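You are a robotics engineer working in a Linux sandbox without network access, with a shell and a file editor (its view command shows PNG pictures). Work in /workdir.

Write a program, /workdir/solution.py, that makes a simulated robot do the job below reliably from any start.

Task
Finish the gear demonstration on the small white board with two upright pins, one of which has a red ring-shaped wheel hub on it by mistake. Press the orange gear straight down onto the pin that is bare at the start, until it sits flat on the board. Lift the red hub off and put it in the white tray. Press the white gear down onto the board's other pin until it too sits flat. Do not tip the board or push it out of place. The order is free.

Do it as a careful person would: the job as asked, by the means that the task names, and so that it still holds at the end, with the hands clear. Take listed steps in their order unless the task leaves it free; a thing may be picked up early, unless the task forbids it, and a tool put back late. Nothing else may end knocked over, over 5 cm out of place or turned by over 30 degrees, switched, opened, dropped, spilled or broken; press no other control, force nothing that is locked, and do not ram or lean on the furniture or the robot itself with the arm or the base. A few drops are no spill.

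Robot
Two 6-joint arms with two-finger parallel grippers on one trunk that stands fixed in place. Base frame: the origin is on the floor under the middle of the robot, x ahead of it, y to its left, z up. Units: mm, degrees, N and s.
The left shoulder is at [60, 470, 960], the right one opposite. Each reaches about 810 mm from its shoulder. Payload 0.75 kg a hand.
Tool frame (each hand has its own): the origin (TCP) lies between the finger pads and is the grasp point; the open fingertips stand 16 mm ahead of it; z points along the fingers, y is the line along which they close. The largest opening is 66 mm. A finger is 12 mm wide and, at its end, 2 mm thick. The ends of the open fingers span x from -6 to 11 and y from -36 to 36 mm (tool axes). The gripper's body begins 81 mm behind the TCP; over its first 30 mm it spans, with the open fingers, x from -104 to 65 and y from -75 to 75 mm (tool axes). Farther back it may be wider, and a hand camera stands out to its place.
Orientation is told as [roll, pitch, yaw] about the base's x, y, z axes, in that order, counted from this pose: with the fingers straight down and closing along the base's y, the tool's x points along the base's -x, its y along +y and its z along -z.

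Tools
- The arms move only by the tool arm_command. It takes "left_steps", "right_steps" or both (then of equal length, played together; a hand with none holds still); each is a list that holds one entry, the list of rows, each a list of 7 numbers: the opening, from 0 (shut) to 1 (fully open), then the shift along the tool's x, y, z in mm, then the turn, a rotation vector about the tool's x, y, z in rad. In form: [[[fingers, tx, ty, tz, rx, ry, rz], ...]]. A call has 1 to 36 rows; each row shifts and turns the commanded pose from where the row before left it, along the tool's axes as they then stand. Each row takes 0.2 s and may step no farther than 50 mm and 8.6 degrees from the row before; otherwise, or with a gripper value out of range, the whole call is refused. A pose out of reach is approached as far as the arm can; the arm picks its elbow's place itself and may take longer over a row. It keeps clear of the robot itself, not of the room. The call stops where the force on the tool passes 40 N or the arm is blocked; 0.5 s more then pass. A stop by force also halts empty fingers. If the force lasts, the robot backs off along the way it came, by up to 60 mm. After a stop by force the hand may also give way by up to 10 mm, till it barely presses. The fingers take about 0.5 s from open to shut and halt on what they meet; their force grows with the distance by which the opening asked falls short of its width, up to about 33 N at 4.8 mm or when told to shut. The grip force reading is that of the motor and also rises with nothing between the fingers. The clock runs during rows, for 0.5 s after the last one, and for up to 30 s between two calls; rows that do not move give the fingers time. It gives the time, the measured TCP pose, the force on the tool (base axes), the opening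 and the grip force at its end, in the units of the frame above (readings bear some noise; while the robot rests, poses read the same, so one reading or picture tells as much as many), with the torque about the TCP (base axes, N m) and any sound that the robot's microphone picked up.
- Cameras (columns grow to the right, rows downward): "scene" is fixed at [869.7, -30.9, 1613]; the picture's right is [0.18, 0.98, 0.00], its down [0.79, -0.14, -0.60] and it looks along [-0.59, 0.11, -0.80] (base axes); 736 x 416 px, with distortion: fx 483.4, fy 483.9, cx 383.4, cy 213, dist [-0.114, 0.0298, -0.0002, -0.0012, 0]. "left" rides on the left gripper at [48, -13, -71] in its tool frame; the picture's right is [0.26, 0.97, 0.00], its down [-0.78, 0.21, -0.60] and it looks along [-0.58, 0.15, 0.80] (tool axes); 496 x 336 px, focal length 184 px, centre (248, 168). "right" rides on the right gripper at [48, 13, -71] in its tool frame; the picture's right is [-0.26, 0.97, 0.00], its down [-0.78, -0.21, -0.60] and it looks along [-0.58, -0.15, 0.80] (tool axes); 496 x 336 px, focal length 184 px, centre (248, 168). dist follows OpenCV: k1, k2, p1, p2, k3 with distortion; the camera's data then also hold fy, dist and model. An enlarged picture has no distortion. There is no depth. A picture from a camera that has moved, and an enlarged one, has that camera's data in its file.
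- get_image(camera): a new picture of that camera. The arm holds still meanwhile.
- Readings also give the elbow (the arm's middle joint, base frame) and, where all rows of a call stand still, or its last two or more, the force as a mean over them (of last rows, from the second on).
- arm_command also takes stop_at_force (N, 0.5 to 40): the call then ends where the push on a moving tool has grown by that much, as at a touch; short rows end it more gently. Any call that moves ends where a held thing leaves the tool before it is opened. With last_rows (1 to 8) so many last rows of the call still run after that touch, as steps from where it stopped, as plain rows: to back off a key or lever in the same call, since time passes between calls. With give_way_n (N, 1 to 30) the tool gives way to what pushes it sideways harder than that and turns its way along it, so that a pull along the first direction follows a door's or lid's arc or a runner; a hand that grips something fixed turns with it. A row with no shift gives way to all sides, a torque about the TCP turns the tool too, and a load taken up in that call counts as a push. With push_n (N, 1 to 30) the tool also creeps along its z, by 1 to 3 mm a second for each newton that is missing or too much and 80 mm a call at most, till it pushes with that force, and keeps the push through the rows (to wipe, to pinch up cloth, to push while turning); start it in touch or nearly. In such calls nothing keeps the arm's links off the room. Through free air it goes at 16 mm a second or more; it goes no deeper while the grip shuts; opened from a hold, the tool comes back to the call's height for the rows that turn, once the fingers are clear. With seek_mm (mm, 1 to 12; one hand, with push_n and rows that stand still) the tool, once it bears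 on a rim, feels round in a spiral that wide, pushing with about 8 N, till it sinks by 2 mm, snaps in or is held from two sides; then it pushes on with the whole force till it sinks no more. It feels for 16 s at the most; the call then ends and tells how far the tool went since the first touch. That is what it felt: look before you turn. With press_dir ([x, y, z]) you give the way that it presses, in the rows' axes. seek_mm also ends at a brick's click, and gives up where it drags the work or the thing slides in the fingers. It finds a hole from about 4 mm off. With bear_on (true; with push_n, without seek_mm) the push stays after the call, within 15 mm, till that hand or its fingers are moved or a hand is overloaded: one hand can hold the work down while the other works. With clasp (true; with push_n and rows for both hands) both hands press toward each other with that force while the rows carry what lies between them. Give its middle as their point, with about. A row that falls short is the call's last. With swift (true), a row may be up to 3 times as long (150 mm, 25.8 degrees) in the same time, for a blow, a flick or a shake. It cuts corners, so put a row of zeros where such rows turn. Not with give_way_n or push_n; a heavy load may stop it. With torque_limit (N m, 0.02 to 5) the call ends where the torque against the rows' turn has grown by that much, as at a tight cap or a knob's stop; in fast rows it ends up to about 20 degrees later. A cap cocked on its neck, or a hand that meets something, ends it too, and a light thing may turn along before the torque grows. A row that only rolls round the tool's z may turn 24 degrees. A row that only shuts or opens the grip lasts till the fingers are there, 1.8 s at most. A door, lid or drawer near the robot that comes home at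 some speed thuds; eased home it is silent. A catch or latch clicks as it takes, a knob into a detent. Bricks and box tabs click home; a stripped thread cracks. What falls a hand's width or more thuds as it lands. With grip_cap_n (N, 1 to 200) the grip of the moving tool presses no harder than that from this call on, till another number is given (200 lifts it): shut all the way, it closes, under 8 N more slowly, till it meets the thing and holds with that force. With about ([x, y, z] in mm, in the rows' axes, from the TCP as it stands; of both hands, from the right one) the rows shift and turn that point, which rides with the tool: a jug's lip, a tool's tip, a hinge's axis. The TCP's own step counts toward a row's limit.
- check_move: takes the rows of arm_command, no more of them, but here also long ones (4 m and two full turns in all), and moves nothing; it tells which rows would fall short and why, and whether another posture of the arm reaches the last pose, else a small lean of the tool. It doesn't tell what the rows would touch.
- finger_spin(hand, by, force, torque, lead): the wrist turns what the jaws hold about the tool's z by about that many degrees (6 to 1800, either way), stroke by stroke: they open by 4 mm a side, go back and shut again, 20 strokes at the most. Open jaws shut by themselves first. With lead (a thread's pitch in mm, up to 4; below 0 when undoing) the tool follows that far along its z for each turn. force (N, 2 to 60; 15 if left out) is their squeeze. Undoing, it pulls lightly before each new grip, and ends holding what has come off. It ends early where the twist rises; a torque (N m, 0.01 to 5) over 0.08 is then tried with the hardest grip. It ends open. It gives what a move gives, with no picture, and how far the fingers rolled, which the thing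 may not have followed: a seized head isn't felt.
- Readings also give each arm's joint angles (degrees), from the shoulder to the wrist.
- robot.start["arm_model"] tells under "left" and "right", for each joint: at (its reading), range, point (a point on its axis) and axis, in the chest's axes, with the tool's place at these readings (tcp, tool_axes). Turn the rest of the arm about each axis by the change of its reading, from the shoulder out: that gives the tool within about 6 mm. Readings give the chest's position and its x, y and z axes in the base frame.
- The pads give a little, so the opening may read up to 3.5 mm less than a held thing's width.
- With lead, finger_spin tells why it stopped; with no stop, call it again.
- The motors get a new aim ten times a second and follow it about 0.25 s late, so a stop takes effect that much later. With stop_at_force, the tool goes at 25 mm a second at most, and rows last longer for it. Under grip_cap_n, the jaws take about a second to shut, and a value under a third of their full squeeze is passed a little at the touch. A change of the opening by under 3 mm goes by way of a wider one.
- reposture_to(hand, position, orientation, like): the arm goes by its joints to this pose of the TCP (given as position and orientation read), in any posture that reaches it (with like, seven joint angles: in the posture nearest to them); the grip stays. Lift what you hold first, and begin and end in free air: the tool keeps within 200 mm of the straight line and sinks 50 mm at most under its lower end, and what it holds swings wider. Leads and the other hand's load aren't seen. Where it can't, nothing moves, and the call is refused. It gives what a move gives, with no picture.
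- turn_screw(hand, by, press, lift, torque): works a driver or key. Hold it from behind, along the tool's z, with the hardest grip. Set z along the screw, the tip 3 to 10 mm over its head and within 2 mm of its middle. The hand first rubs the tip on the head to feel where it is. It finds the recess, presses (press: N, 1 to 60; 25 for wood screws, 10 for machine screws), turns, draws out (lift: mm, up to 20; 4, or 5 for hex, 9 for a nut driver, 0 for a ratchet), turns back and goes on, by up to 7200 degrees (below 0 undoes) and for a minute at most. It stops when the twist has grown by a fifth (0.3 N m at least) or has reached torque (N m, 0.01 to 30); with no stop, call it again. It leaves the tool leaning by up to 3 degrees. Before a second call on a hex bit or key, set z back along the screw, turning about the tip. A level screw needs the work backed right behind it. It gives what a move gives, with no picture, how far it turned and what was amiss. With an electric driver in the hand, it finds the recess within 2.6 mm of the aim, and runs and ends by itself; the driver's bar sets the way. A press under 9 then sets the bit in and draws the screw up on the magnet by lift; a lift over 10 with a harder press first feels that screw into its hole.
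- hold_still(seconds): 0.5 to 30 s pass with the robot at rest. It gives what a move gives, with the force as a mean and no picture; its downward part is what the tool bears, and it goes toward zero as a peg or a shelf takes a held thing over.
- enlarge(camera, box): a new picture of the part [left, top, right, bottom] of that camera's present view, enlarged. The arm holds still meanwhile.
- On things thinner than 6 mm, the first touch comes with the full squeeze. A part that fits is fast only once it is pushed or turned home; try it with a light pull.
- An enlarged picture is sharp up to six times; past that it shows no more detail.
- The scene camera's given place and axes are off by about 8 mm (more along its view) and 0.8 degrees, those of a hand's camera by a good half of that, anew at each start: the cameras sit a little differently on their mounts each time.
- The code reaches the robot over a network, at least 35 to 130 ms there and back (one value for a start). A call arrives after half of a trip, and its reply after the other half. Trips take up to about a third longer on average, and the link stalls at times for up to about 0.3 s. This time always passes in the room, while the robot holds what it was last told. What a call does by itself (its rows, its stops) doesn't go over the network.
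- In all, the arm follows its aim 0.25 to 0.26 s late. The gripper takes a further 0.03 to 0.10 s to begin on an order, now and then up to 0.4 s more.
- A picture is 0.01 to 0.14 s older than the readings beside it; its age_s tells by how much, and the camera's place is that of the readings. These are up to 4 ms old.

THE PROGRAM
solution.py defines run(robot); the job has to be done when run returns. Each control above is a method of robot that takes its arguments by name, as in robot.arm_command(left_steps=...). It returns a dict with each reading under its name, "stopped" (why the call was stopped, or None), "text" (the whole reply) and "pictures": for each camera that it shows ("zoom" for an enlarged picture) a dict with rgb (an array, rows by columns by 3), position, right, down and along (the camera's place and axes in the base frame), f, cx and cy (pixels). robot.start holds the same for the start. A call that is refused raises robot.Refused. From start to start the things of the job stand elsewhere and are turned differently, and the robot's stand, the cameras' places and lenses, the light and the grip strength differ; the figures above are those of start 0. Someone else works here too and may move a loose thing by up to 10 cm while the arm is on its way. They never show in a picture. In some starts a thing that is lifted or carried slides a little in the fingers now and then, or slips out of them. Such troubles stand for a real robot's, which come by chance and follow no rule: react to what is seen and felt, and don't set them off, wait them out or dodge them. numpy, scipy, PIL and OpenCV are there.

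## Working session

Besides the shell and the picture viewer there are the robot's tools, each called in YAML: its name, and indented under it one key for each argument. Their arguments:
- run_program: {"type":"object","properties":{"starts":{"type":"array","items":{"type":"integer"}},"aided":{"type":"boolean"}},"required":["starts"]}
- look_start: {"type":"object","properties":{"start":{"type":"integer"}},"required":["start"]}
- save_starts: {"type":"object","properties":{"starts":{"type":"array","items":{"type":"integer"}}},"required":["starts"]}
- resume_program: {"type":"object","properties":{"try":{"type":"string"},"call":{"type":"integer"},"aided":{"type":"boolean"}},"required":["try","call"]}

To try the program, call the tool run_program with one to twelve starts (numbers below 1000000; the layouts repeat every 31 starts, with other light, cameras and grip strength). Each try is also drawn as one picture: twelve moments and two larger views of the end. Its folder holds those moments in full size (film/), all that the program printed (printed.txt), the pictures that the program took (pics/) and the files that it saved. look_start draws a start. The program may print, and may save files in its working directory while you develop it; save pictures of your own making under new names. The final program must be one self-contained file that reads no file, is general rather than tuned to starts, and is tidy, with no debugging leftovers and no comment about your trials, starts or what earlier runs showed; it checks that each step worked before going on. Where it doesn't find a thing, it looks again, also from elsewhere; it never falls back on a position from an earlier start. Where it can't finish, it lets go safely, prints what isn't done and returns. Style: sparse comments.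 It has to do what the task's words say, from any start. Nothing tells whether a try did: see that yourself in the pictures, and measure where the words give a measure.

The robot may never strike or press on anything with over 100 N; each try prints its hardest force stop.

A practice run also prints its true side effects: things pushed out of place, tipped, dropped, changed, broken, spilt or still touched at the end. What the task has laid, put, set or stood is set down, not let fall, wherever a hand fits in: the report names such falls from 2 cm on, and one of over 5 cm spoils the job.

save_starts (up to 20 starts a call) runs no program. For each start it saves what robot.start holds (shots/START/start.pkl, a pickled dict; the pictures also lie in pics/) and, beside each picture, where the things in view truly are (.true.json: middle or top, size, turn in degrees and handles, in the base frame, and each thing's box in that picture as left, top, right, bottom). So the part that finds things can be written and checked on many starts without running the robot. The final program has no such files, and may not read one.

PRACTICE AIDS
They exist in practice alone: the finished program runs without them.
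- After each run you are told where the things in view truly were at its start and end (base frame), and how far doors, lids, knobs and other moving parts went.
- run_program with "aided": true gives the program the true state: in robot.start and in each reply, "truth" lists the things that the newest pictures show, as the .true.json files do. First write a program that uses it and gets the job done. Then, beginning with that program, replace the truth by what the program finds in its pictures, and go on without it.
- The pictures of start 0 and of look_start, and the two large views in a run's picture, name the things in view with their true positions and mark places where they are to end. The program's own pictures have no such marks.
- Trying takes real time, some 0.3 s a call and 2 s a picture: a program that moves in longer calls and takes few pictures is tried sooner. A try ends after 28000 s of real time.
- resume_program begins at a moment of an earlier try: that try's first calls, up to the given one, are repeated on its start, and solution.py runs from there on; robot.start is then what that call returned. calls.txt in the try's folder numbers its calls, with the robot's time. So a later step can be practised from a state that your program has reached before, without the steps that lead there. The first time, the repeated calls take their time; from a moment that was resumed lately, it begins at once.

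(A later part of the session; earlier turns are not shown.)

```bash
cd /workdir && cat src/a_vision.py
```

```text
"""Finish the gear demonstration: red hub into the tray, both gears onto their pins.

The arm's readings are some millimetres and degrees off, so every grasp and fit is
steered by the hand camera, by fitting the known outlines of the parts to its pictures.
Lengths are in mm, angles in degrees unless they go through numpy.
"""
import cv2
import numpy as np
from scipy.spatial.transform import Rotation

UP = np.array([0.0, 0.0, 1.0])
TABLE_Z = 900.0

TEETH = 16
GEAR_ROOT, GEAR_TIP, GEAR_HEIGHT = 25.0, 31.4, 9.0
BOSS_RADIUS, BOSS_HEIGHT, BORE_RADIUS = 9.1, 13.0, 4.5
HUB_RADIUS, HUB_HOLE, HUB_HEIGHT = 26.0, 12.0, 11.0
BOARD_HALF, BOARD_HEIGHT, EDGE_ROUND = (70.0, 40.0), 8.0, 1.0
PIN_X, PIN_RADIUS, PIN_TOP = (-30.0, 28.0), 3.5, 26.0
TRAY_HALF, TRAY_HEIGHT, TRAY_FLOOR = (85.0, 60.0), 22.0, 3.0
TIP_CORNER = np.array([8.5, 0.0, 16.0])


class Failure(Exception):
    """A step could not be done."""


# ---------------------------------------------------------------- geometry

def turn(axis, degrees):
    return Rotation.from_euler(axis, degrees, degrees=True).as_matrix()


def from_rotvec(vector):
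    return Rotation.from_rotvec(vector).as_matrix()


def to_rotvec(matrix):
    return Rotation.from_matrix(matrix).as_rotvec()


def rotation_onto(a, b):
    axis = np.cross(a, b)
    return from_rotvec(axis * np.arctan2(np.linalg.norm(axis), a @ b) / max(np.linalg.norm(axis), 1e-9))


def wrap(angle, period=360.0):
    return (angle + period / 2) % period - period / 2


def heading(vector):
    return float(np.degrees(np.arctan2(vector[1], vector[0])))


def gap(a, b):
    """Horizontal distance."""
    return float(np.hypot(a[0] - b[0], a[1] - b[1]))


class Pose:
    def __init__(self, t=(0, 0, 0), R=np.eye(3)):
        self.t = np.array(t, float)
        self.R = np.array(R, float)

    @classmethod
    def flat(cls, x, y, z=TABLE_Z, yaw=0.0):
        return cls((x, y, z), turn("z", yaw))

    def __matmul__(self, other):
        if isinstance(other, Pose):
            return Pose(self.R @ other.t + self.t, self.R @ other.R)
        return np.asarray(other, float) @ self.R.T + self.t

    def inverse(self):
        return Pose(-self.R.T @ self.t, self.R.T)

    def shifted(self, shift):
        return Pose(self.t + shift, self.R)

    def spun(self, degrees):
        return Pose(self.t, self.R @ turn("z", degrees))

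    @property
    def yaw(self):
        return heading(self.R[:, 0])

    @property
    def tilt(self):
        return float(np.degrees(np.arccos(np.clip(self.R[2, 2], -1, 1))))


# ---------------------------------------------------------------- outlines
# An outline is an array of rows (point, tangent) in the part's own frame, whose origin
# is the middle of its underside. It depends on the eye's place in that frame.

def line(a, b, count, margin=0.1):
    a, b = np.array(a, float), np.array(b, float)
    share = np.linspace(margin, 1 - margin, count)[:, None] if count > 1 else np.array([[0.5]])
    return np.hstack([a + (b - a) * share, np.tile((b - a) / np.linalg.norm(b - a), (count, 1))])


def arc(centre, radius, count, middle=0.0, span=360.0):
    angle = np.radians(middle + span * ((np.arange(count) + 0.5) / count - 0.5))
    c, s, zero = np.cos(angle), np.sin(angle), np.zeros(count)
    return np.hstack([np.array(centre) + radius * np.c_[c, s, zero], np.c_[-s, c, zero]])


def corners(half, z):
    return np.array([[-1, -1, 0], [1, -1, 0], [1, 1, 0], [-1, 1, 0]]) * [*half, 0] + z * UP


def tooth_rim():
    root, tip = np.array([GEAR_ROOT, 3.94, GEAR_HEIGHT]), np.array([GEAR_TIP, 1.72, GEAR_HEIGHT])
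    mirror = np.array([1, -1, 1])
    tooth = np.vstack([line(root * mirror, tip * mirror, 4, 0.25), line(tip * mirror, tip, 2, 0.38),
                       line(tip, root, 4, 0.25),
                       line(root, turn("z", 360 / TEETH) @ (root * mirror), 1)])
    return np.vstack([(tooth.reshape(-1, 3) @ turn("z", k * 360 / TEETH).T).reshape(-1, 6)
                      for k in range(TEETH)])


TOOTH_RIM = tooth_rim()


def gear_outline(eye):
    return np.vstack([TOOTH_RIM, arc(BOSS_HEIGHT * UP, BORE_RADIUS, 20),
                      arc(BOSS_HEIGHT * UP, BOSS_RADIUS, 14, heading(eye), 170)])


def hub_outline(eye):
    return np.vstack([arc(HUB_HEIGHT * UP, HUB_RADIUS, 72), arc(HUB_HEIGHT * UP, HUB_HOLE, 28),
                      arc(0 * UP, HUB_RADIUS, 20, heading(eye), 100)])


def pin_outline(eye, x=0.0):
    foot, top = np.array([x, 0, BOARD_HEIGHT]), np.array([x, 0, PIN_TOP])
    facing = heading(eye - foot)
    side = turn("z", facing) @ [0, PIN_RADIUS, 0]
    return np.vstack([arc(top, PIN_RADIUS, 16), arc(foot, PIN_RADIUS, 10, facing, 150)]
                     + [line(foot + s * side, top + s * side, 14) for s in (-1, 1)])


def box_outline(eye, half, height, rounding):
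    """The silhouette of a box with rounded edges."""
    core = corners(np.subtract(half, rounding), height - rounding)
    sides = []
    for k in range(4):
        a, b = core[k], core[(k + 1) % 4]
        along = (b - a) / np.linalg.norm(b - a)
        drop = (height - 2 * rounding) * UP * ((eye - a) @ np.cross(along, UP) > rounding)
        outward = np.cross(along, eye - a + drop)
        shift = rounding * outward / np.linalg.norm(outward) - drop
        sides.append(line(a + shift, b + shift, int(half[k % 2]), 0.02))
    return np.vstack(sides)


def board_outline(eye):
    return np.vstack([box_outline(eye, BOARD_HALF, BOARD_HEIGHT, EDGE_ROUND)]
                     + [pin_outline(eye, x) for x in PIN_X])


def tray_outline(eye):
    return box_outline(eye, TRAY_HALF, TRAY_HEIGHT, EDGE_ROUND)


def finger_outline(width):
    parts = []
    for s in (-1, 1):
        near = TIP_CORNER + [0, s * (width - 0.5) / 2, 0]
        far, outer = near - [9.9, 0, 0], near + [0, s * 1.5, 0]
        parts += [line(near, far, 14), line(far, far + 20 * np.array([-0.37, s * 0.1, -1]), 14),
                  line(outer, outer + 18 * np.array([0.19, s * 0.48, -1]), 14, 0.15)]
    return np.vstack(parts)


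# ---------------------------------------------------------------- pictures

def ramp(value, low, high):
    return np.clip((value - low) / (high - low), 0, 1)


def picture_pose(picture):
    axes = np.column_stack([picture["right"], picture["down"], picture["along"]])
    return Pose(picture["position"], Rotation.from_matrix(axes).as_matrix())


class View:
    """A picture with its camera."""

    def __init__(self, picture, camera=None):
        self.rgb = np.asarray(picture["rgb"]).astype(np.float32)
        self.camera = camera or picture_pose(picture)
        self.focal = np.array([picture["f"], picture.get("fy", picture["f"])], float)
        self.centre = np.array([picture["cx"], picture["cy"]], float) - 0.5
        self.dist = picture.get("dist")
        self.size = np.array(self.rgb.shape[1::-1])
        smooth = cv2.GaussianBlur(self.rgb, (0, 0), 0.8)
        top = smooth.max(2)
        dark = (top < 0.42 * np.percentile(top, 85)) & (top - smooth.min(2) < 28)
        dark = cv2.morphologyEx(dark.astype(np.uint8), cv2.MORPH_OPEN, np.ones((3, 3), np.uint8))
        _, labels, stats, _ = cv2.connectedComponentsWithStats(dark)
        robot = (dark > 0) & (stats[labels, cv2.CC_STAT_AREA] > 2500)
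        free = cv2.copyMakeBorder((~robot[1:-1, 1:-1]).astype(np.uint8), 1, 1, 1, 1, cv2.BORDER_CONSTANT)
        self.room = cv2.distanceTransform(free, cv2.DIST_L2, 3)

    def project(self, points):
        local = (points - self.camera.t) @ self.camera.R
        xy = local[..., :2] / np.maximum(local[..., 2:], 1e-3)
        xy = np.clip(xy, -50, 50)
        if self.dist is not None:
            k1, k2, p1, p2, k3 = self.dist
            x, y = xy[..., 0], xy[..., 1]
            r2 = np.minimum(x * x + y * y, 1.5)
            gain = 1 + r2 * (k1 + r2 * (k2 + r2 * k3))
            xy = np.stack([x * gain + 2 * p1 * x * y + p2 * (r2 + 2 * x * x),
                           y * gain + p1 * (r2 + 2 * y * y) + 2 * p2 * x * y], -1)
        return xy * self.focal + self.centre

    def scale(self, point):
        """Pixels per mm at a point."""
        return self.focal[0] / max((point - self.camera.t) @ self.camera.R[:, 2], 20.0)

    def sample(self, pixels, image=None, mode=cv2.INTER_LINEAR):
        grid = np.atleast_2d(pixels.astype(np.float32))
        grid = grid[None] if grid.ndim == 2 else grid
        values = cv2.remap(self.rgb if image is None else image, grid[..., 0], grid[..., 1], mode)
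        return values[0] if pixels.ndim == 2 else values

    def outline(self, shape, pose, covers=(), margin=2.0):
        """Points, pixels and image normals of the part of an outline that can be seen."""
        rows = shape(pose.inverse() @ self.camera.t)
        points = pose @ rows[:, :3]
        pixels = self.project(points)
        along = self.project(points + 0.1 * rows[:, 3:] @ pose.R.T) - pixels
        along /= np.linalg.norm(along, axis=1, keepdims=True) + 1e-9
        seen = self.sample(pixels, self.room) > margin
        for cover in covers:
            seen &= ~behind(self.camera.t, points, *cover)
        return points[seen], pixels[seen], along[seen, ::-1] * [1, -1]


def behind(eye, points, pose, radius, height):
    """Which points a disc-shaped part hides from the eye."""
    back = pose.inverse()
    eye, points = back @ eye, back @ points
    hidden = np.zeros(len(points), bool)
    for z in np.linspace(0, height, 4):
        share = (z - eye[2]) / (points[:, 2] - eye[2] - 1e-9)
        cross = eye[:2] + share[:, None] * (points[:, :2] - eye[:2])
        hidden |= (share > 0) & (share < 1.001) & (np.linalg.norm(cross, axis=1) < radius)
    return hidden


class Plan:
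    """A view redrawn from above at one height, sorted into the colours of the parts."""
    STEP = 3.0

    def __init__(self, view, middle, half, z, covers=()):
        self.view, self.z = view, z
        self.xs = np.arange(-half[0], half[0] + 1, self.STEP) + middle[0]
        self.ys = np.arange(-half[1], half[1] + 1, self.STEP) + middle[1]
        x, y = np.meshgrid(self.xs, self.ys, indexing="ij")
        self.xy = np.dstack([x, y])
        points = np.dstack([x, y, np.full_like(x, z)])
        pixels = view.project(points)
        self.seen = (view.sample(pixels, view.room) > 1.5).astype(np.float32)
        for cover in covers:
            self.seen *= ~behind(view.camera.t, points.reshape(-1, 3), *cover).reshape(x.shape)
        r, g, b = np.moveaxis(view.sample(pixels) + 4, 2, 0)
        warmth, hue = np.log(r / b), (g - b) / np.maximum(r - b, 1)
        wooden = (self.seen > 0) & (warmth > 0.16) & (warmth < 0.75) & (r > 90)
        if wooden.sum() < 50:
            wooden = np.ones_like(wooden)
        wooden &= r >= np.percentile(r[wooden], 35)
        warmth -= np.median(warmth[wooden])
        light = g / np.median(g[wooden])
        strong = ramp(warmth, 0.35, 0.7) * ramp(r / np.median(r[wooden]), 0.25, 0.4) * self.seen
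        self.colour = {
            "white": ramp(-warmth, 0.08, 0.2) * ramp(light, 0.45, 0.7) * self.seen,
            "orange": strong * ramp(hue, 0.22, 0.34) * ramp(-hue, -0.8, -0.7),
            "red": strong * ramp(-hue, -0.28, -0.18),
            "wood": ramp(-abs(warmth), -0.2, -0.12) * ramp(-abs(light - 1), -0.3, -0.2) * self.seen}

    def mean(self, image, mask, least):
        """Mean of an image under a sliding mask; 0.5 where too little of it is seen."""
        mask = (mask / mask.sum()).astype(np.float32)
        total, seen = (cv2.filter2D(a.astype(np.float32), -1, mask, borderType=cv2.BORDER_CONSTANT)
                       for a in (image, self.seen))
        return (total + 0.5 * np.maximum(least - seen, 0)) / np.maximum(seen, least)

    def stencil(self, reach, yaw=0.0):
        steps = np.arange(-int(reach / self.STEP), int(reach / self.STEP) + 1) * self.STEP
        x, y = np.meshgrid(steps, steps, indexing="ij")
        c, s = np.cos(np.radians(yaw)), np.sin(np.radians(yaw))
        return c * x + s * y, c * y - s * x

    def round_score(self, name):
        radius = np.hypot(*self.stencil(44))
        image = self.colour["red" if name == "hub" else name]
        body, ring = ((15, 24), (31, 38)) if name == "hub" else ((7, 26), (36, 43))
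        inside, outside = (self.mean(image, (radius >= a) & (radius <= b), 0.6) for a, b in (body, ring))
        return inside - (1.0 if name == "white" else 1.5) * outside

    def box_score(self, name, yaw):
        half = BOARD_HALF if name == "board" else TRAY_HALF
        x, y = self.stencil(np.hypot(*half) + 22, yaw)
        edge = np.maximum(abs(x) - half[0], abs(y) - half[1])
        white = self.colour["white"]
        slack = 4 if name == "board" else 8
        filled = np.maximum(white, self.colour["red"] + self.colour["orange"]).clip(0, 1)
        return (0.5 * self.mean(filled, edge < 0, 0.5) + 0.5 * self.mean(white, (edge < 0) & (edge > -10), 0.5)
                - self.mean(white, (edge > slack) & (edge < slack + 10), 0.5))

    def candidates(self, name, yaws=None, count=3):
        """The likeliest places of a part, best first, as (score, x, y, yaw)."""
        if name in ("board", "tray"):
            yaws = np.arange(-90, 90, 10.0) if yaws is None else np.asarray(yaws)
            scores = np.array([self.box_score(name, yaw) for yaw in yaws])
            score, yaw = scores.max(0), yaws[scores.argmax(0)]
        else:
            score = self.round_score(name)
            yaw = np.zeros_like(score)
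        found = []
        for _ in range(count):
            at = np.unravel_index(score.argmax(), score.shape)
            distance = np.linalg.norm(self.xy - self.xy[at], axis=2)
            peak = (distance < 12) & (score > score[at] - 0.03)
            found.append((float(score[at]), *self.xy[peak].mean(0), float(yaw[at])))
            score = np.where(distance < 40, -1, score)
        return found


# ---------------------------------------------------------------- fitting

class Fit:
    """quality: the share of the outline that lies on edges; spread: how far off the place may be."""

    def __init__(self, pose, quality=0.0, spread=np.inf):
        self.pose, self.quality, self.spread = pose, quality, spread


def find_edges(view, pixels, normals, reach):
    """Offset along each normal of the likeliest edge, and its strength."""
    steps = np.arange(-reach - 1, reach + 1.01, 0.5)
    rays = pixels[:, None] + steps[None, :, None] * normals[:, None]
    sideways = (normals[:, ::-1] * [1, -1])[:, None]
    profile = sum(view.sample(rays + k * sideways, mode=cv2.INTER_CUBIC) for k in (-1, 0, 1)) / 3
    slope = np.linalg.norm(profile[:, 2:] - profile[:, :-2], axis=2)
    slope *= view.sample(rays[:, 1:-1], view.room) > 2
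    left, mid, right, steps = slope[:, :-2], slope[:, 1:-1], slope[:, 2:], steps[2:-2]
    peaks = mid * (mid >= left) * (mid >= right) * (left > 0) * (right > 0)
    best = (np.sqrt(peaks) * np.exp(-0.7 * (steps / reach) ** 2)).argmax(1)
    at = np.arange(len(pixels)), best
    fine = 0.25 * (right[at] - left[at]) / np.maximum(2 * mid[at] - left[at] - right[at], 1e-6)
    return steps[best] + np.clip(fine, -0.5, 0.5), peaks[at]


def refine(view, shape, pose, prior, slack, reach=2.0, covers=()):
    """Fit an outline to the edges within reach. slack: likely (xy, z, tilt, yaw) distance from the prior."""
    stiffness = np.diag(1 / np.r_[slack[0], slack[0], slack[1], np.radians([slack[2], *slack[2:]])] ** 2)
    for reach in [*(reach * 0.7 ** np.arange(np.log(0.4 / reach) / np.log(0.7))), 0.4]:
        width = max(1.5, reach * view.scale(pose.t))
        points, pixels, normals = view.outline(shape, pose, covers, 3.5)
        if len(points) < 12:
            return Fit(pose)
        misses, strengths = find_edges(view, pixels, normals, width)
        pull = np.stack([((view.project(points + 0.05 * axis) - pixels) * normals).sum(1) / 0.05
                         for axis in np.eye(3)], 1)
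        rows = np.hstack([pull, np.cross(points - pose.t, pull)])
        drift = np.r_[pose.t - prior.t, to_rotvec(pose.R @ prior.R.T)]
        step = np.zeros(6)
        for round_ in range(6):
            scale = width * max(0.7 - 0.15 * round_, 0.25)
            weight = ramp(strengths, 2, 10) / (1 + ((misses - rows @ step) / scale) ** 2) ** 2
            normal = (rows.T * weight) @ rows + stiffness
            step = np.linalg.solve(normal, (rows.T * weight) @ misses - stiffness @ drift)
        pose = Pose(pose.t + step[:3], from_rotvec(step[3:]) @ pose.R)
    good = (strengths > 3) & (abs(misses - rows @ step) < max(0.6, 0.4 * width))
    sideways = pull @ pose.R[:, :2]
    weakest = (sideways[good] ** 2).sum(0) / ((sideways ** 2).sum(0) + 1e-9)
    return Fit(pose, float(good.mean() + weakest.min()) / 2, float(np.sqrt(np.linalg.inv(normal)[[0, 1], [0, 1]].max())))


def best_matches(view, shape, poses, radius, grain=0.7, covers=(), count=6):
    """Slide each pose across the picture; the places where its outline lies best on edges."""
    scale = view.scale(poses[0].t)
    pace = max(1.0, grain * scale)
    smooth = cv2.GaussianBlur(view.rgb, (0, 0), pace)
    gx, gy = (cv2.Sobel(smooth, cv2.CV_32F, dx, 1 - dx) * pace / 8 for dx in (1, 0))
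    energy = (gx * gx + gy * gy).sum(2)
    weight = (view.room > 2 * pace + 1) / ((energy + 1e-6) * (1 + 3.0 / np.sqrt(energy + 1e-6)))
    field = np.dstack([(gx * gx - gy * gy).sum(2) * weight, 2 * (gx * gy).sum(2) * weight]).astype(np.float32)
    steps = np.arange(-np.ceil(radius * scale / pace), np.ceil(radius * scale / pace) + 1) * pace
    shifts = np.stack(np.meshgrid(steps, steps), -1).reshape(-1, 2).astype(np.float32)
    found = []
    for pose in poses:
        _, pixels, normals = view.outline(shape, pose, covers, -1)
        pixels, normals = pixels[::2].astype(np.float32), normals[::2].astype(np.float32)
        if len(pixels) < 8:
            continue
        doubled = np.c_[normals[:, 0] ** 2 - normals[:, 1] ** 2, 2 * normals[:, 0] * normals[:, 1]]
        score = view.sample(shifts[:, None] + pixels, field).reshape(len(shifts), -1) @ doubled.ravel()
        best = score.argmax()
        shift = view.camera.R[:, :2] @ shifts[best] / view.scale(pose.t)
        found.append((score[best] / len(pixels), pose.shifted(shift)))
    return [pose for _, pose in sorted(found, key=lambda item: -item[0])[:count]]


def variants(view, guess, spins, depth, tilt, tilt_step):
    """Poses around a guess: spun, nearer or farther along the line of sight, and tilted."""
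    ray = guess.t - view.camera.t
    steps = np.arange(-(tilt // tilt_step), tilt // tilt_step + 1) * tilt_step
    tilts = [from_rotvec(np.radians([x, y, 0])) for x in steps for y in steps if np.hypot(x, y) <= 1.1 * tilt]
    return [Pose(guess.t + ray * share, lean @ guess.R).spun(spin) for spin in spins for lean in tilts
            for share in np.linspace(-depth, depth, 2 * int(depth / 0.04) + 1)]


def match(view, name, guess, covers=(), doubt=(3.0, 2.0), astray=False):
    """The pose of a part near a guess, searching ever wider. doubt: in height and tilt."""
    shape, spins, radius, grain = KINDS[name]
    slack = (30.0, *doubt, 30.0)
    searches = [(0, 0, 4.0), (0.04 * (1 + (doubt[0] > 5)), 2 * doubt[1], 4.0)]
    if astray:
        searches.append((0.08, 35.0, 7.0))
    best = refine(view, shape, guess, guess, slack, 3 * grain, covers)
    for search in searches:
        if best.quality > SURE:
            break
        if search[1] > 20:
            slack = (30.0, 15.0, 30.0, 30.0)
        for start in best_matches(view, shape, variants(view, guess, spins, *search), radius, grain, covers):
            fit = refine(view, shape, start, guess, slack, 3 * grain, covers)
            best = max(best, fit, key=lambda item: item.quality)
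    return best


def has_colour(view, name, pose):
    """Tell the two gears apart."""
    if name not in ("orange", "white"):
        return True
    pixels = view.project(pose @ arc(GEAR_HEIGHT * UP, 18, 24)[:, :3])
    red, _, blue = np.median(view.sample(pixels), axis=0)
    return (red > 1.7 * blue) == (name == "orange")


SURE, LIKELY = 0.82, 0.62
GEAR = (gear_outline, np.arange(-3, 3) * 60 / TEETH, 14.0, 0.7)
KINDS = {"orange": GEAR, "white": GEAR, "hub": (hub_outline, [0], 14.0, 0.7),
         "board": (board_outline, np.arange(-12, 13, 3), 25.0, 1.5),
         "tray": (tray_outline, np.arange(-12, 13, 3), 25.0, 2.0)}
```

```bash
cd /workdir && ls runs/ && sed -n 1,400p runs/010_start1/trace.txt | awk '$1>60' | cut -c1-190 | head -130
```

```text
003_start0
004_start0
005_start0
006_start0
007_start0
008_start0
009_start0
010_start0
010_start1
010_start2
010_start3
  60.7      l n3 tool [370.7   2.7 921.8] cmd-read [ 0.3 -1.2  4.1] F [ 3.1 -3.6  9.4] w 50.6
  61.9      l n3 tool [371.2   2.  921.7] cmd-read [-0.2 -0.5  1.2] F [ 3.3 -3.8 10.3] w 50.6
  61.9 RELEASE left
  62.8      l n2 tool [371.2   1.9 921.8] cmd-read [ 0.5 -2.5 14.9] F [ 3.4 -4.8  3.2] w 50.6
  64.4      l n4 tool [371.    2.  921.6] cmd-read [ 0.7 -2.6 15.1] F [ 2.6 -3.8  1. ] w 59.2
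  66.0      l n5 tool [370.4   2.6 943.1] cmd-read [ 0.3 -4.4 32.8] F [ -1.6   2.1 -10.2] w 59.2 move err [-0.6  0.6 -0.5] [ 0.5  0.2 -0.3]
  66.0   in_place hub False [-124.47  178.24   -3.  ] yaw -20.2 tilt 0.00
  67.7      l n6 tool [ 352.    23.1 1038.2] cmd-read [ 0.7  0.7 30.6] F [-0.6  2.3 -9.5] w 66.1 move err [-3.79 -0.69  0.9 ] [-0.3 -0.2 -0. ]
  70.5      l n11 tool [ 319.9  401.2 1099.4] cmd-read [-3.8  2.4  3.7] F [12.1 -4.4  6.3] w 66.1 move err [-0.9   1.08  9.41] [-0.1 -1.1 -0.3]
  70.5 LOCATE right tray
  73.4      r n11 tool [ 483.6 -192.8 1027.3] cmd-read [1.3 2.5 8.5] F [-17.4 -11.6  -8. ] w 66.2 move err [-0.06 -4.27 -4.75] [-0.8  0.8 -0.1]
  73.4 calibrate right True [-3.08 -2.13  7.13]
  73.4   #20 tray q 0.86 s 0.11 [ 505.01 -174.89  891.25] yaw 1.1 tilt 9.20 d [ 7.   4.1 -8.7] 0.0s
  73.4 LOCATE right hub
  76.1      r n9 tool [372.   -6.9 976.7] cmd-read [ 0.1  5.1 10.6] F [ -8.6 -13.6  -1.5] w 66.2 move err [ 2.73  0.23 -1.22] [ 0.2 -0.2  0.2]
  76.1   #21 hub q 0.99 s 0.09 [380.45  -7.76 905.14] yaw -19.9 tilt 12.20 d [ 6.9 -7.   5.1] 0.1s
  76.1   in_place hub False [-116.54  191.25    2.14] yaw -21.1 tilt 12.20
  76.1 PICK right hub 10
  79.2      r n12 tool [377.9  -3.  937.9] cmd-read [-0.5  2.3  5.3] F [2.5 2.9 6.5] w 66.2 settle err [-1.41 -0.08 -1.34] [-0.   0.1 -0.2]
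  79.2   #22 hub q 1.00 s 0.09 [377.82   0.65 907.18] yaw -19.7 tilt 12.53 d [-2.6  8.4  2. ] 0.1s
  82.0      r n10 tool [376.7   5.6 939.3] cmd-read [-0.8  2.2  7.2] F [1.6 2.1 5.2] w 66.2 settle err [ 0.1   0.01 -1.95] [-0.4  0.   0. ]
  82.0   #23 hub q 0.97 s 0.08 [377.9    0.46 909.32] yaw -18.8 tilt 12.57 d [ 0.1 -0.2  2.1] 0.0s
  83.4      r n4 tool [376.2   5.6 931.2] cmd-read [-0.3  2.2  5.3] F [3.5 3.4 6.3] w 66.2
  84.3      r n2 tool [375.9   5.  927.8] cmd-read [-0.   2.8  6.9] F [3.4 4.1 6.9] w 66.2
  86.1      r n5 tool [376.2   5.9 927.8] cmd-read [-0.3  1.9  6.9] F [ 8.9 13.7 11.3] w 50.3
  87.9      r n6 tool [373.8   4.7 956.2] cmd-read [ 1.6  3.4 34.6] F [-1.  -0.4 -8.2] w 50.3 move err [-2.4 -1.2 -4.3] [-0.5  0.8  0.3]
  87.9   #24 hub q 1.00 s 0.09 [376.15   1.24 937.74] yaw -19.3 tilt 12.56 d [0.4 1.7 0.2] 0.0s
  87.9 PUT_IN_TRAY right
  91.5      r n15 tool [ 503.2 -197.4  966.1] cmd-read [ 0.9  0.3 24.4] F [18.4 10.5  1. ] w 50.3 move err [ 3.27 -0.46  2.5 ] [-0.2 -0.5  0.1]
  91.5   #25 hub q 0.97 s 0.21 [ 504.47 -197.22  947.44] yaw -44.9 tilt 0.54 d [ 0.1  0.  -0.1] 0.0s
  91.5   #26 tray q 0.83 s 0.65 [ 486.08 -186.86  898.53] yaw -0.5 tilt 2.43 d [-14.9   9.7  -1.5] 0.3s
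  91.5   OVER tray True load-goal [ 20.42 -10.9   44.99] tilt 1.89 held [ 1.99 -0.17 18.65] rise 11.0 [ 4.66  7.86 -0.51]
  91.5 SET_DOWN right [ 483.42 -185.84  903.  ] yaw -0.6 tilt 0.00
  93.1      r n3 tool [ 481.4 -186.7  961.7] cmd-read [ 1.6  1.8 23. ] F [17.3 10.1  0.3] w 50.3 move err [-0.91 -0.42  1.03] [ 0.2 -0.1 -0.1]
  93.1   #27 hub q 0.97 s 0.10 [ 482.32 -186.75  943.08] yaw -45.2 tilt 0.15 d [-0.1 -0.   0.1] 0.0s
  95.2      r n7 tool [ 482.9 -183.4  934.2] cmd-read [0.9 0.4 0.5] F [1.9 2.5 8.1] w 50.3 move err [0.53 2.87 6.61] [ 0.5 -0.5  0.2]
  96.5      r n4 tool [ 484.4 -182.2  933.1] cmd-read [-0.6 -0.8 -5.4] F [ 4.1  2.9 14.4] w 50.3
  96.5 !! FAIL in set_down no level place for the hub
  96.5 !! FAIL in put_in_tray no level place for the hub
  96.5 LET_GO right
  96.5 SET_DOWN right [373.48 -59.   900.  ] yaw 0.0 tilt 0.00
  99.9      r n13 tool [374.4 -59.6 966. ] cmd-read [-0.3  4.1  7.1] F [-11.3 -14.   -2.5] w 50.3 move err [1.76 0.17 5.41] [-0.  -0.2  0.3]
  99.9   #28 hub q 1.00 s 0.08 [375.15 -59.84 947.47] yaw -26.3 tilt 4.63 d [-0.4 -0.5  0.1] 0.0s
 102.2      r n8 tool [372.1 -58.9 930.6] cmd-read [-0.3  0.2 -3.5] F [ 2.3  4.5 16.1] w 50.3 move err [0.01 1.63 6.19] [ 1.2 -0.4 -0.5]
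 103.5      r n4 tool [373.2 -57.4 930.6] cmd-read [ -1.4  -1.3 -10.5] F [ 2.2  2.8 20.5] w 50.3
 103.5 !! FAIL in set_down no level place for the hub
 103.5 SET_DOWN right [363.48  -9.   900.  ] yaw 0.0 tilt 0.00
 105.7      r n7 tool [362.2 -11.7 958.1] cmd-read [ 0.1  4.8 10.3] F [-10.6 -15.6  -3.6] w 50.3 move err [-0.03 -1.06 -2.31] [ 0.1  0.1 -0.3]
 105.7   #29 hub q 1.00 s 0.09 [363.57 -10.83 939.65] yaw -19.3 tilt 2.64 d [-0.2 -0.3  0.1] 0.0s
 107.8      r n7 tool [362.   -7.2 930.6] cmd-read [-1.8  0.2 -1.4] F [ 4.   5.9 13.9] w 50.3 move err [0.1  3.83 6.36] [ 0.7 -0.2  0.3]
 109.2      r n4 tool [362.   -6.8 930.7] cmd-read [-1.8 -0.2 -8.5] F [ 3.7  4.3 18.5] w 50.3
 109.2 !! FAIL in set_down no level place for the hub
 109.2 SET_DOWN right [433.48 -59.   900.  ] yaw 0.0 tilt 0.00
 111.7      r n9 tool [431.1 -60.3 960.9] cmd-read [3.4 2.3 9.6] F [-13.6 -13.8  -2.5] w 50.3 move err [-0.47  0.42  0.66] [-0.3 -0.  -0.2]
 111.7   #30 hub q 0.98 s 0.09 [433.2  -59.56 942.35] yaw -31.4 tilt 1.83 d [-0.2 -0.2  0. ] 0.0s
 114.0      r n8 tool [432.4 -59.7 930.4] cmd-read [ 0.7  0.4 -1.8] F [ 3.7  6.  14.8] w 50.3 move err [0.98 1.27 6.25] [ 0.8 -0.6 -0.4]
 115.3      r n4 tool [433.7 -58.3 930.4] cmd-read [-0.6 -1.  -8.8] F [ 1.5  2.2 17.4] w 50.3
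 115.3 !! FAIL in set_down no level place for the hub
 116.7      r n4 tool [430.  -54.6 931.5] cmd-read [ 3.1 -4.7 -9.9] F [-3.6 -1.7 16.4] w 65.0
 118.1      r n3 tool [430.2 -55.5 958.2] cmd-read [ 3.   3.  31.1] F [ 0.4 -0.7 -9.3] w 65.6 move err [ 0.2  -0.9  -3.73] [-0.4  0.3  0.1]
 118.1 LOCATE right hub
 119.2      r n3 tool [431.2 -61.4 980.3] cmd-read [ 2.3  2.6 10.2] F [-13.4 -15.2  -3.4] w 65.6 move err [0.28 0.11 2.46] [ 0.6 -0.2 -0.2]
 119.2   #31 hub q 0.96 s 0.10 [439.86 -70.1  906.97] yaw -30.0 tilt 11.71 d [  3.8 -14.3   7. ] 0.1s
 119.2   in_place hub False [-44.68 115.31   3.97] yaw -29.5 tilt 11.71
 119.2 PICK right hub 10
 122.4      r n12 tool [439.3 -62.5 939.8] cmd-read [-0.7  2.4  5.8] F [4.9 2.6 6.3] w 65.6 settle err [-0.99  2.69 -1.2 ] [ 0.4 -0.2  0.4]
 122.4   #32 hub q 0.99 s 0.09 [440.03 -61.03 908.23] yaw -29.5 tilt 11.95 d [0.2 9.1 1.3] 0.1s
 125.1      r n10 tool [440.3 -56.4 943.3] cmd-read [-0.9  2.9  4.7] F [3.5 0.9 6.1] w 65.6 settle err [-0.1  -0.37  1.06] [ 0.  -0.1 -0.2]
 125.1   #33 hub q 0.98 s 0.08 [440.31 -61.82 909.63] yaw -29.2 tilt 11.96 d [ 0.3 -0.8  1.4] 0.0s
 126.7      r n5 tool [439.2 -56.5 928.4] cmd-read [0.2 3.  6.2] F [-3.5 -3.6  3.2] w 65.6
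 128.5      r n5 tool [439.2 -56.5 927.4] cmd-read [0.2 3.  7.2] F [0.3 0.2 5.6] w 50.7
 130.2      r n6 tool [437.8 -56.3 955.8] cmd-read [ 0.8  3.  32.8] F [-1.3 -2.4 -8.3] w 50.7 move err [-1.4   0.2  -4.98] [-0.8  0.7  0.2]
 130.2   #34 hub q 1.00 s 0.09 [439.59 -59.18 938.09] yaw -27.7 tilt 12.70 d [0.8 3.1 1.1] 0.1s
 130.2 PUT_IN_TRAY right
 132.6      r n8 tool [ 481.9 -188.6  963.8] cmd-read [ 2.1  1.3 23.8] F [17.5 11.3  1.4] w 50.7 move err [ 0.26 -1.62  1.12] [-0.  -0.3 -0.1]
 132.6   #35 hub q 0.96 s 0.20 [ 483.92 -187.72  945.7 ] yaw -40.0 tilt 0.25 d [ 0.1  0.  -0.2] 0.0s
 132.6   #36 tray q 0.91 s 0.69 [ 473.73 -178.91  895.66] yaw 2.0 tilt 2.26 d [-9.7  6.9 -4.3] 1.6s
 132.6   OVER tray True load-goal [ 8.03 -9.84 47.24] tilt 2.51 held [ 0.79 -0.21 17.99] rise 15.5 [ 5.16  5.67 -0.73]
 132.6 SET_DOWN right [ 476.2 -177.9  903. ] yaw 2.0 tilt 0.00
 135.1      r n2 tool [ 472.6 -178.   963.4] cmd-read [4.5 3.2 9.6] F [-15.4 -10.4  -3.5] w 50.7 move err [-1.76  1.06  3.51] [ 0.2 -0.3 -0.1]
 135.1   #37 hub q 0.98 s 0.10 [ 474.44 -177.41  945.45] yaw -40.1 tilt 0.37 d [-0.  -0.   0.1] 0.0s
 137.3      r n8 tool [ 480.  -177.7  937.3] cmd-read [-1.2 -0.8 -5.9] F [ 0.8  1.3 14.4] w 50.7 move err [ 5.6   1.36 10.48] [ 1.2 -1.2 -0.1]
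 138.7      r n4 tool [ 481.5 -176.9  937.1] cmd-read [ -2.7  -1.6 -12.7] F [ 5.8  4.4 22.5] w 50.7
 138.7 !! FAIL in set_down no level place for the hub
 138.7 !! FAIL in put_in_tray no level place for the hub
 138.7 LET_GO right
 138.7 SET_DOWN right [483.48 -49.   900.  ] yaw 0.0 tilt 0.00
 141.7      r n11 tool [484.  -51.9 959.1] cmd-read [ 0.9  3.4 10.9] F [-20.1 -18.6  -5.9] w 50.7 move err [ 2.09 -1.45 -0.72] [-0.1 -0.2  0.1]
 141.7   #38 hub q 1.00 s 0.08 [485.42 -51.23 941.47] yaw -30.4 tilt 0.66 d [-0.1 -0.1  0.1] 0.0s
 143.7      r n7 tool [484.5 -48.5 934.2] cmd-read [-2.7  2.2 -4.8] F [ 8.5  7.2 17.6] w 50.7 move err [ 2.64  2.01 10.46] [ 0.7 -0.3 -0.4]
 145.1      r n4 tool [484.8 -48.  934.2] cmd-read [ -3.    1.7 -11.8] F [ 7.4  5.2 21.8] w 50.7
 145.1 !! FAIL in set_down no level place for the hub
 145.1 SET_DOWN right [533.48 -39.   900.  ] yaw 0.0 tilt 0.00
 145.1 !! FAIL in set_down a place is out of reach
 145.1 SET_DOWN right [533.48 -39.   900.  ] yaw 0.0 tilt 0.00
 145.1 !! FAIL in set_down a place is out of reach
 146.7      r n4 tool [481.4 -44.  935.5] cmd-read [  0.4  -2.3 -13.1] F [ 2.9  4.8 20.7] w 65.1
 147.8      r n2 tool [482.1 -43.3 959. ] cmd-read [ 0.3  2.5 32. ] F [ 2.1 -0.1 -6.5] w 65.6 move err [ 0.7   0.7  -2.12] [-0.3  0.4 -0.2]
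 147.8 LOCATE right hub
 148.8      r n2 tool [480.5 -51.1 976.3] cmd-read [ 0.9  0.9 33. ] F [-2.6 -1.5 -8.7] w 65.6 move err [-0.73  0.41 -1.6 ] [-0.1  0.4  0.3]
 148.8   #39 hub q 0.98 s 0.10 [488.74 -54.87 910.9 ] yaw -30.6 tilt 10.85 d [ 2.1 -8.8 10.9] 0.1s
 148.8   in_place hub False [ 16.79 122.52   7.9 ] yaw -32.6 tilt 10.85
 148.8 PICK right hub 10
 152.2      r n13 tool [489.2 -49.8 945.8] cmd-read [-0.8  2.8  7.8] F [5.  5.3 6. ] w 65.6 settle err [0.35 0.86 0.65] [ 0.5 -0.4  0.2]
 152.2   #40 hub q 0.97 s 0.10 [486.71 -47.25 914.22] yaw -43.6 tilt 9.98 d [-2.   7.6  3.3] 0.1s
 152.2 !! FAIL in pick a place is out of reach
 152.2 LET_GO right
 153.7      r n4 tool [489.  -49.8 945.3] cmd-read [-0.6  2.8  8.3] F [3.9 3.6 5.3] w 65.4
 154.6      r n2 tool [487.  -51.4 953.5] cmd-read [ 1.2  4.4 20. ] F [-14.8 -16.4  -6.8] w 65.6 move err [-2.   -1.6  -6.81] [-0.5  0.5  0.2]
 154.6 LOCATE right hub
 156.2      r n5 tool [483.6 -52.8 982.2] cmd-read [-0.8  0.3 32.5] F [23.7 22.5  4.9] w 65.6 move err [ 2.34 -0.15 -1.92] [-0.1 -0.   0.2]
 156.2   #41 hub q 0.98 s 0.09 [488.63 -56.44 910.93] yaw -32.2 tilt 11.24 d [ 1.9 -9.2 -3.3] 0.1s
 156.2   in_place hub False [ 16.63 120.96   7.93] yaw -34.1 tilt 11.24
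 156.2 PICK right hub 10
 159.6      r n13 tool [488.4 -51.9 951. ] cmd-read [-1.4  3.4  7.4] F [2.1 2.4 4.9] w 65.6 settle err [-0.36  0.19  5.85] [ 0.3 -0.3 -0.3]
 159.6   #42 hub q 0.98 s 0.10 [486.54 -48.55 914.06] yaw -45.0 tilt 9.97 d [-2.1  7.9  3.1] 0.1s
 162.4      r n10 tool [486.5 -44.1 949. ] cmd-read [-0.4  3.   7.4] F [-5.3 -6.1  2.2] w 65.6 settle err [-1.09  0.45  0.67] [0.2 0.  0.1]
 162.4   #43 hub q 0.97 s 0.09 [486.56 -48.7  914.69] yaw -43.9 tilt 10.12 d [ 0.  -0.1  0.6] 0.0s
 164.1      r n5 tool [486.7 -43.7 932.4] cmd-read [-0.6  2.6  9.7] F [6.3 6.5 8. ] w 65.7
 165.8      r n5 tool [488.1 -44.6 932.5] cmd-read [-2.   3.5  9.6] F [0.  0.  3.8] w 50.9
 165.8 !! FAIL in pick a place is out of reach
 165.8 LET_GO right
 167.3      r n4 tool [486.2 -41.6 932.7] cmd-read [-0.1  0.5  9.4] F [17.6 19.6 11.3] w 65.2
 167.3 !! FAIL in let_go a place is out of reach
 167.3 !! FAIL in bring a place is out of reach
 167.3 Traceback (most recent call last):
  File "solution.py", line 1194, in run
    _run(robot)
    ~~~~^^^^^^^
  File "solution.py", line 1105, in run
```

```bash
cd /workdir && cat dev/sheet.py && python dev/sheet.py 2 800 runs/010_start1/fit020.jpg runs/010_start1/fit021.jpg runs/010_start1/fit026.jpg runs/010_start1/fit036.jpg; ls runs/010_start1 | head -80 | tr '\n' ' '
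```

```text
import sys,cv2,numpy as np
cols=int(sys.argv[1]); w=int(sys.argv[2]); I=[cv2.imread(f) for f in sys.argv[3:]]
I=[cv2.resize(i,(w,int(w*336/496)),interpolation=cv2.INTER_AREA) for i in I]
while len(I)%cols: I.append(np.zeros_like(I[0]))
cv2.imwrite('out/a.png',np.vstack([np.hstack(I[k:k+cols]) for k in range(0,len(I),cols)]))
calls.txt film film.png fit001.jpg fit002.jpg fit003.jpg fit004.jpg fit005.jpg fit006.jpg fit007.jpg fit008.jpg fit009.jpg fit010.jpg fit011.jpg fit012.jpg fit013.jpg fit014.jpg fit015.jpg fit016.jpg fit017.jpg fit018.jpg fit019.jpg fit020.jpg fit021.jpg fit022.jpg fit023.jpg fit024.jpg fit025.jpg fit026.jpg fit027.jpg fit028.jpg fit029.jpg fit030.jpg fit031.jpg fit032.jpg fit033.jpg fit034.jpg fit035.jpg fit036.jpg fit037.jpg fit038.jpg fit039.jpg fit040.jpg fit041.jpg fit042.jpg fit043.jpg log.pkl pics printed.txt solution.py trace.txt 
```

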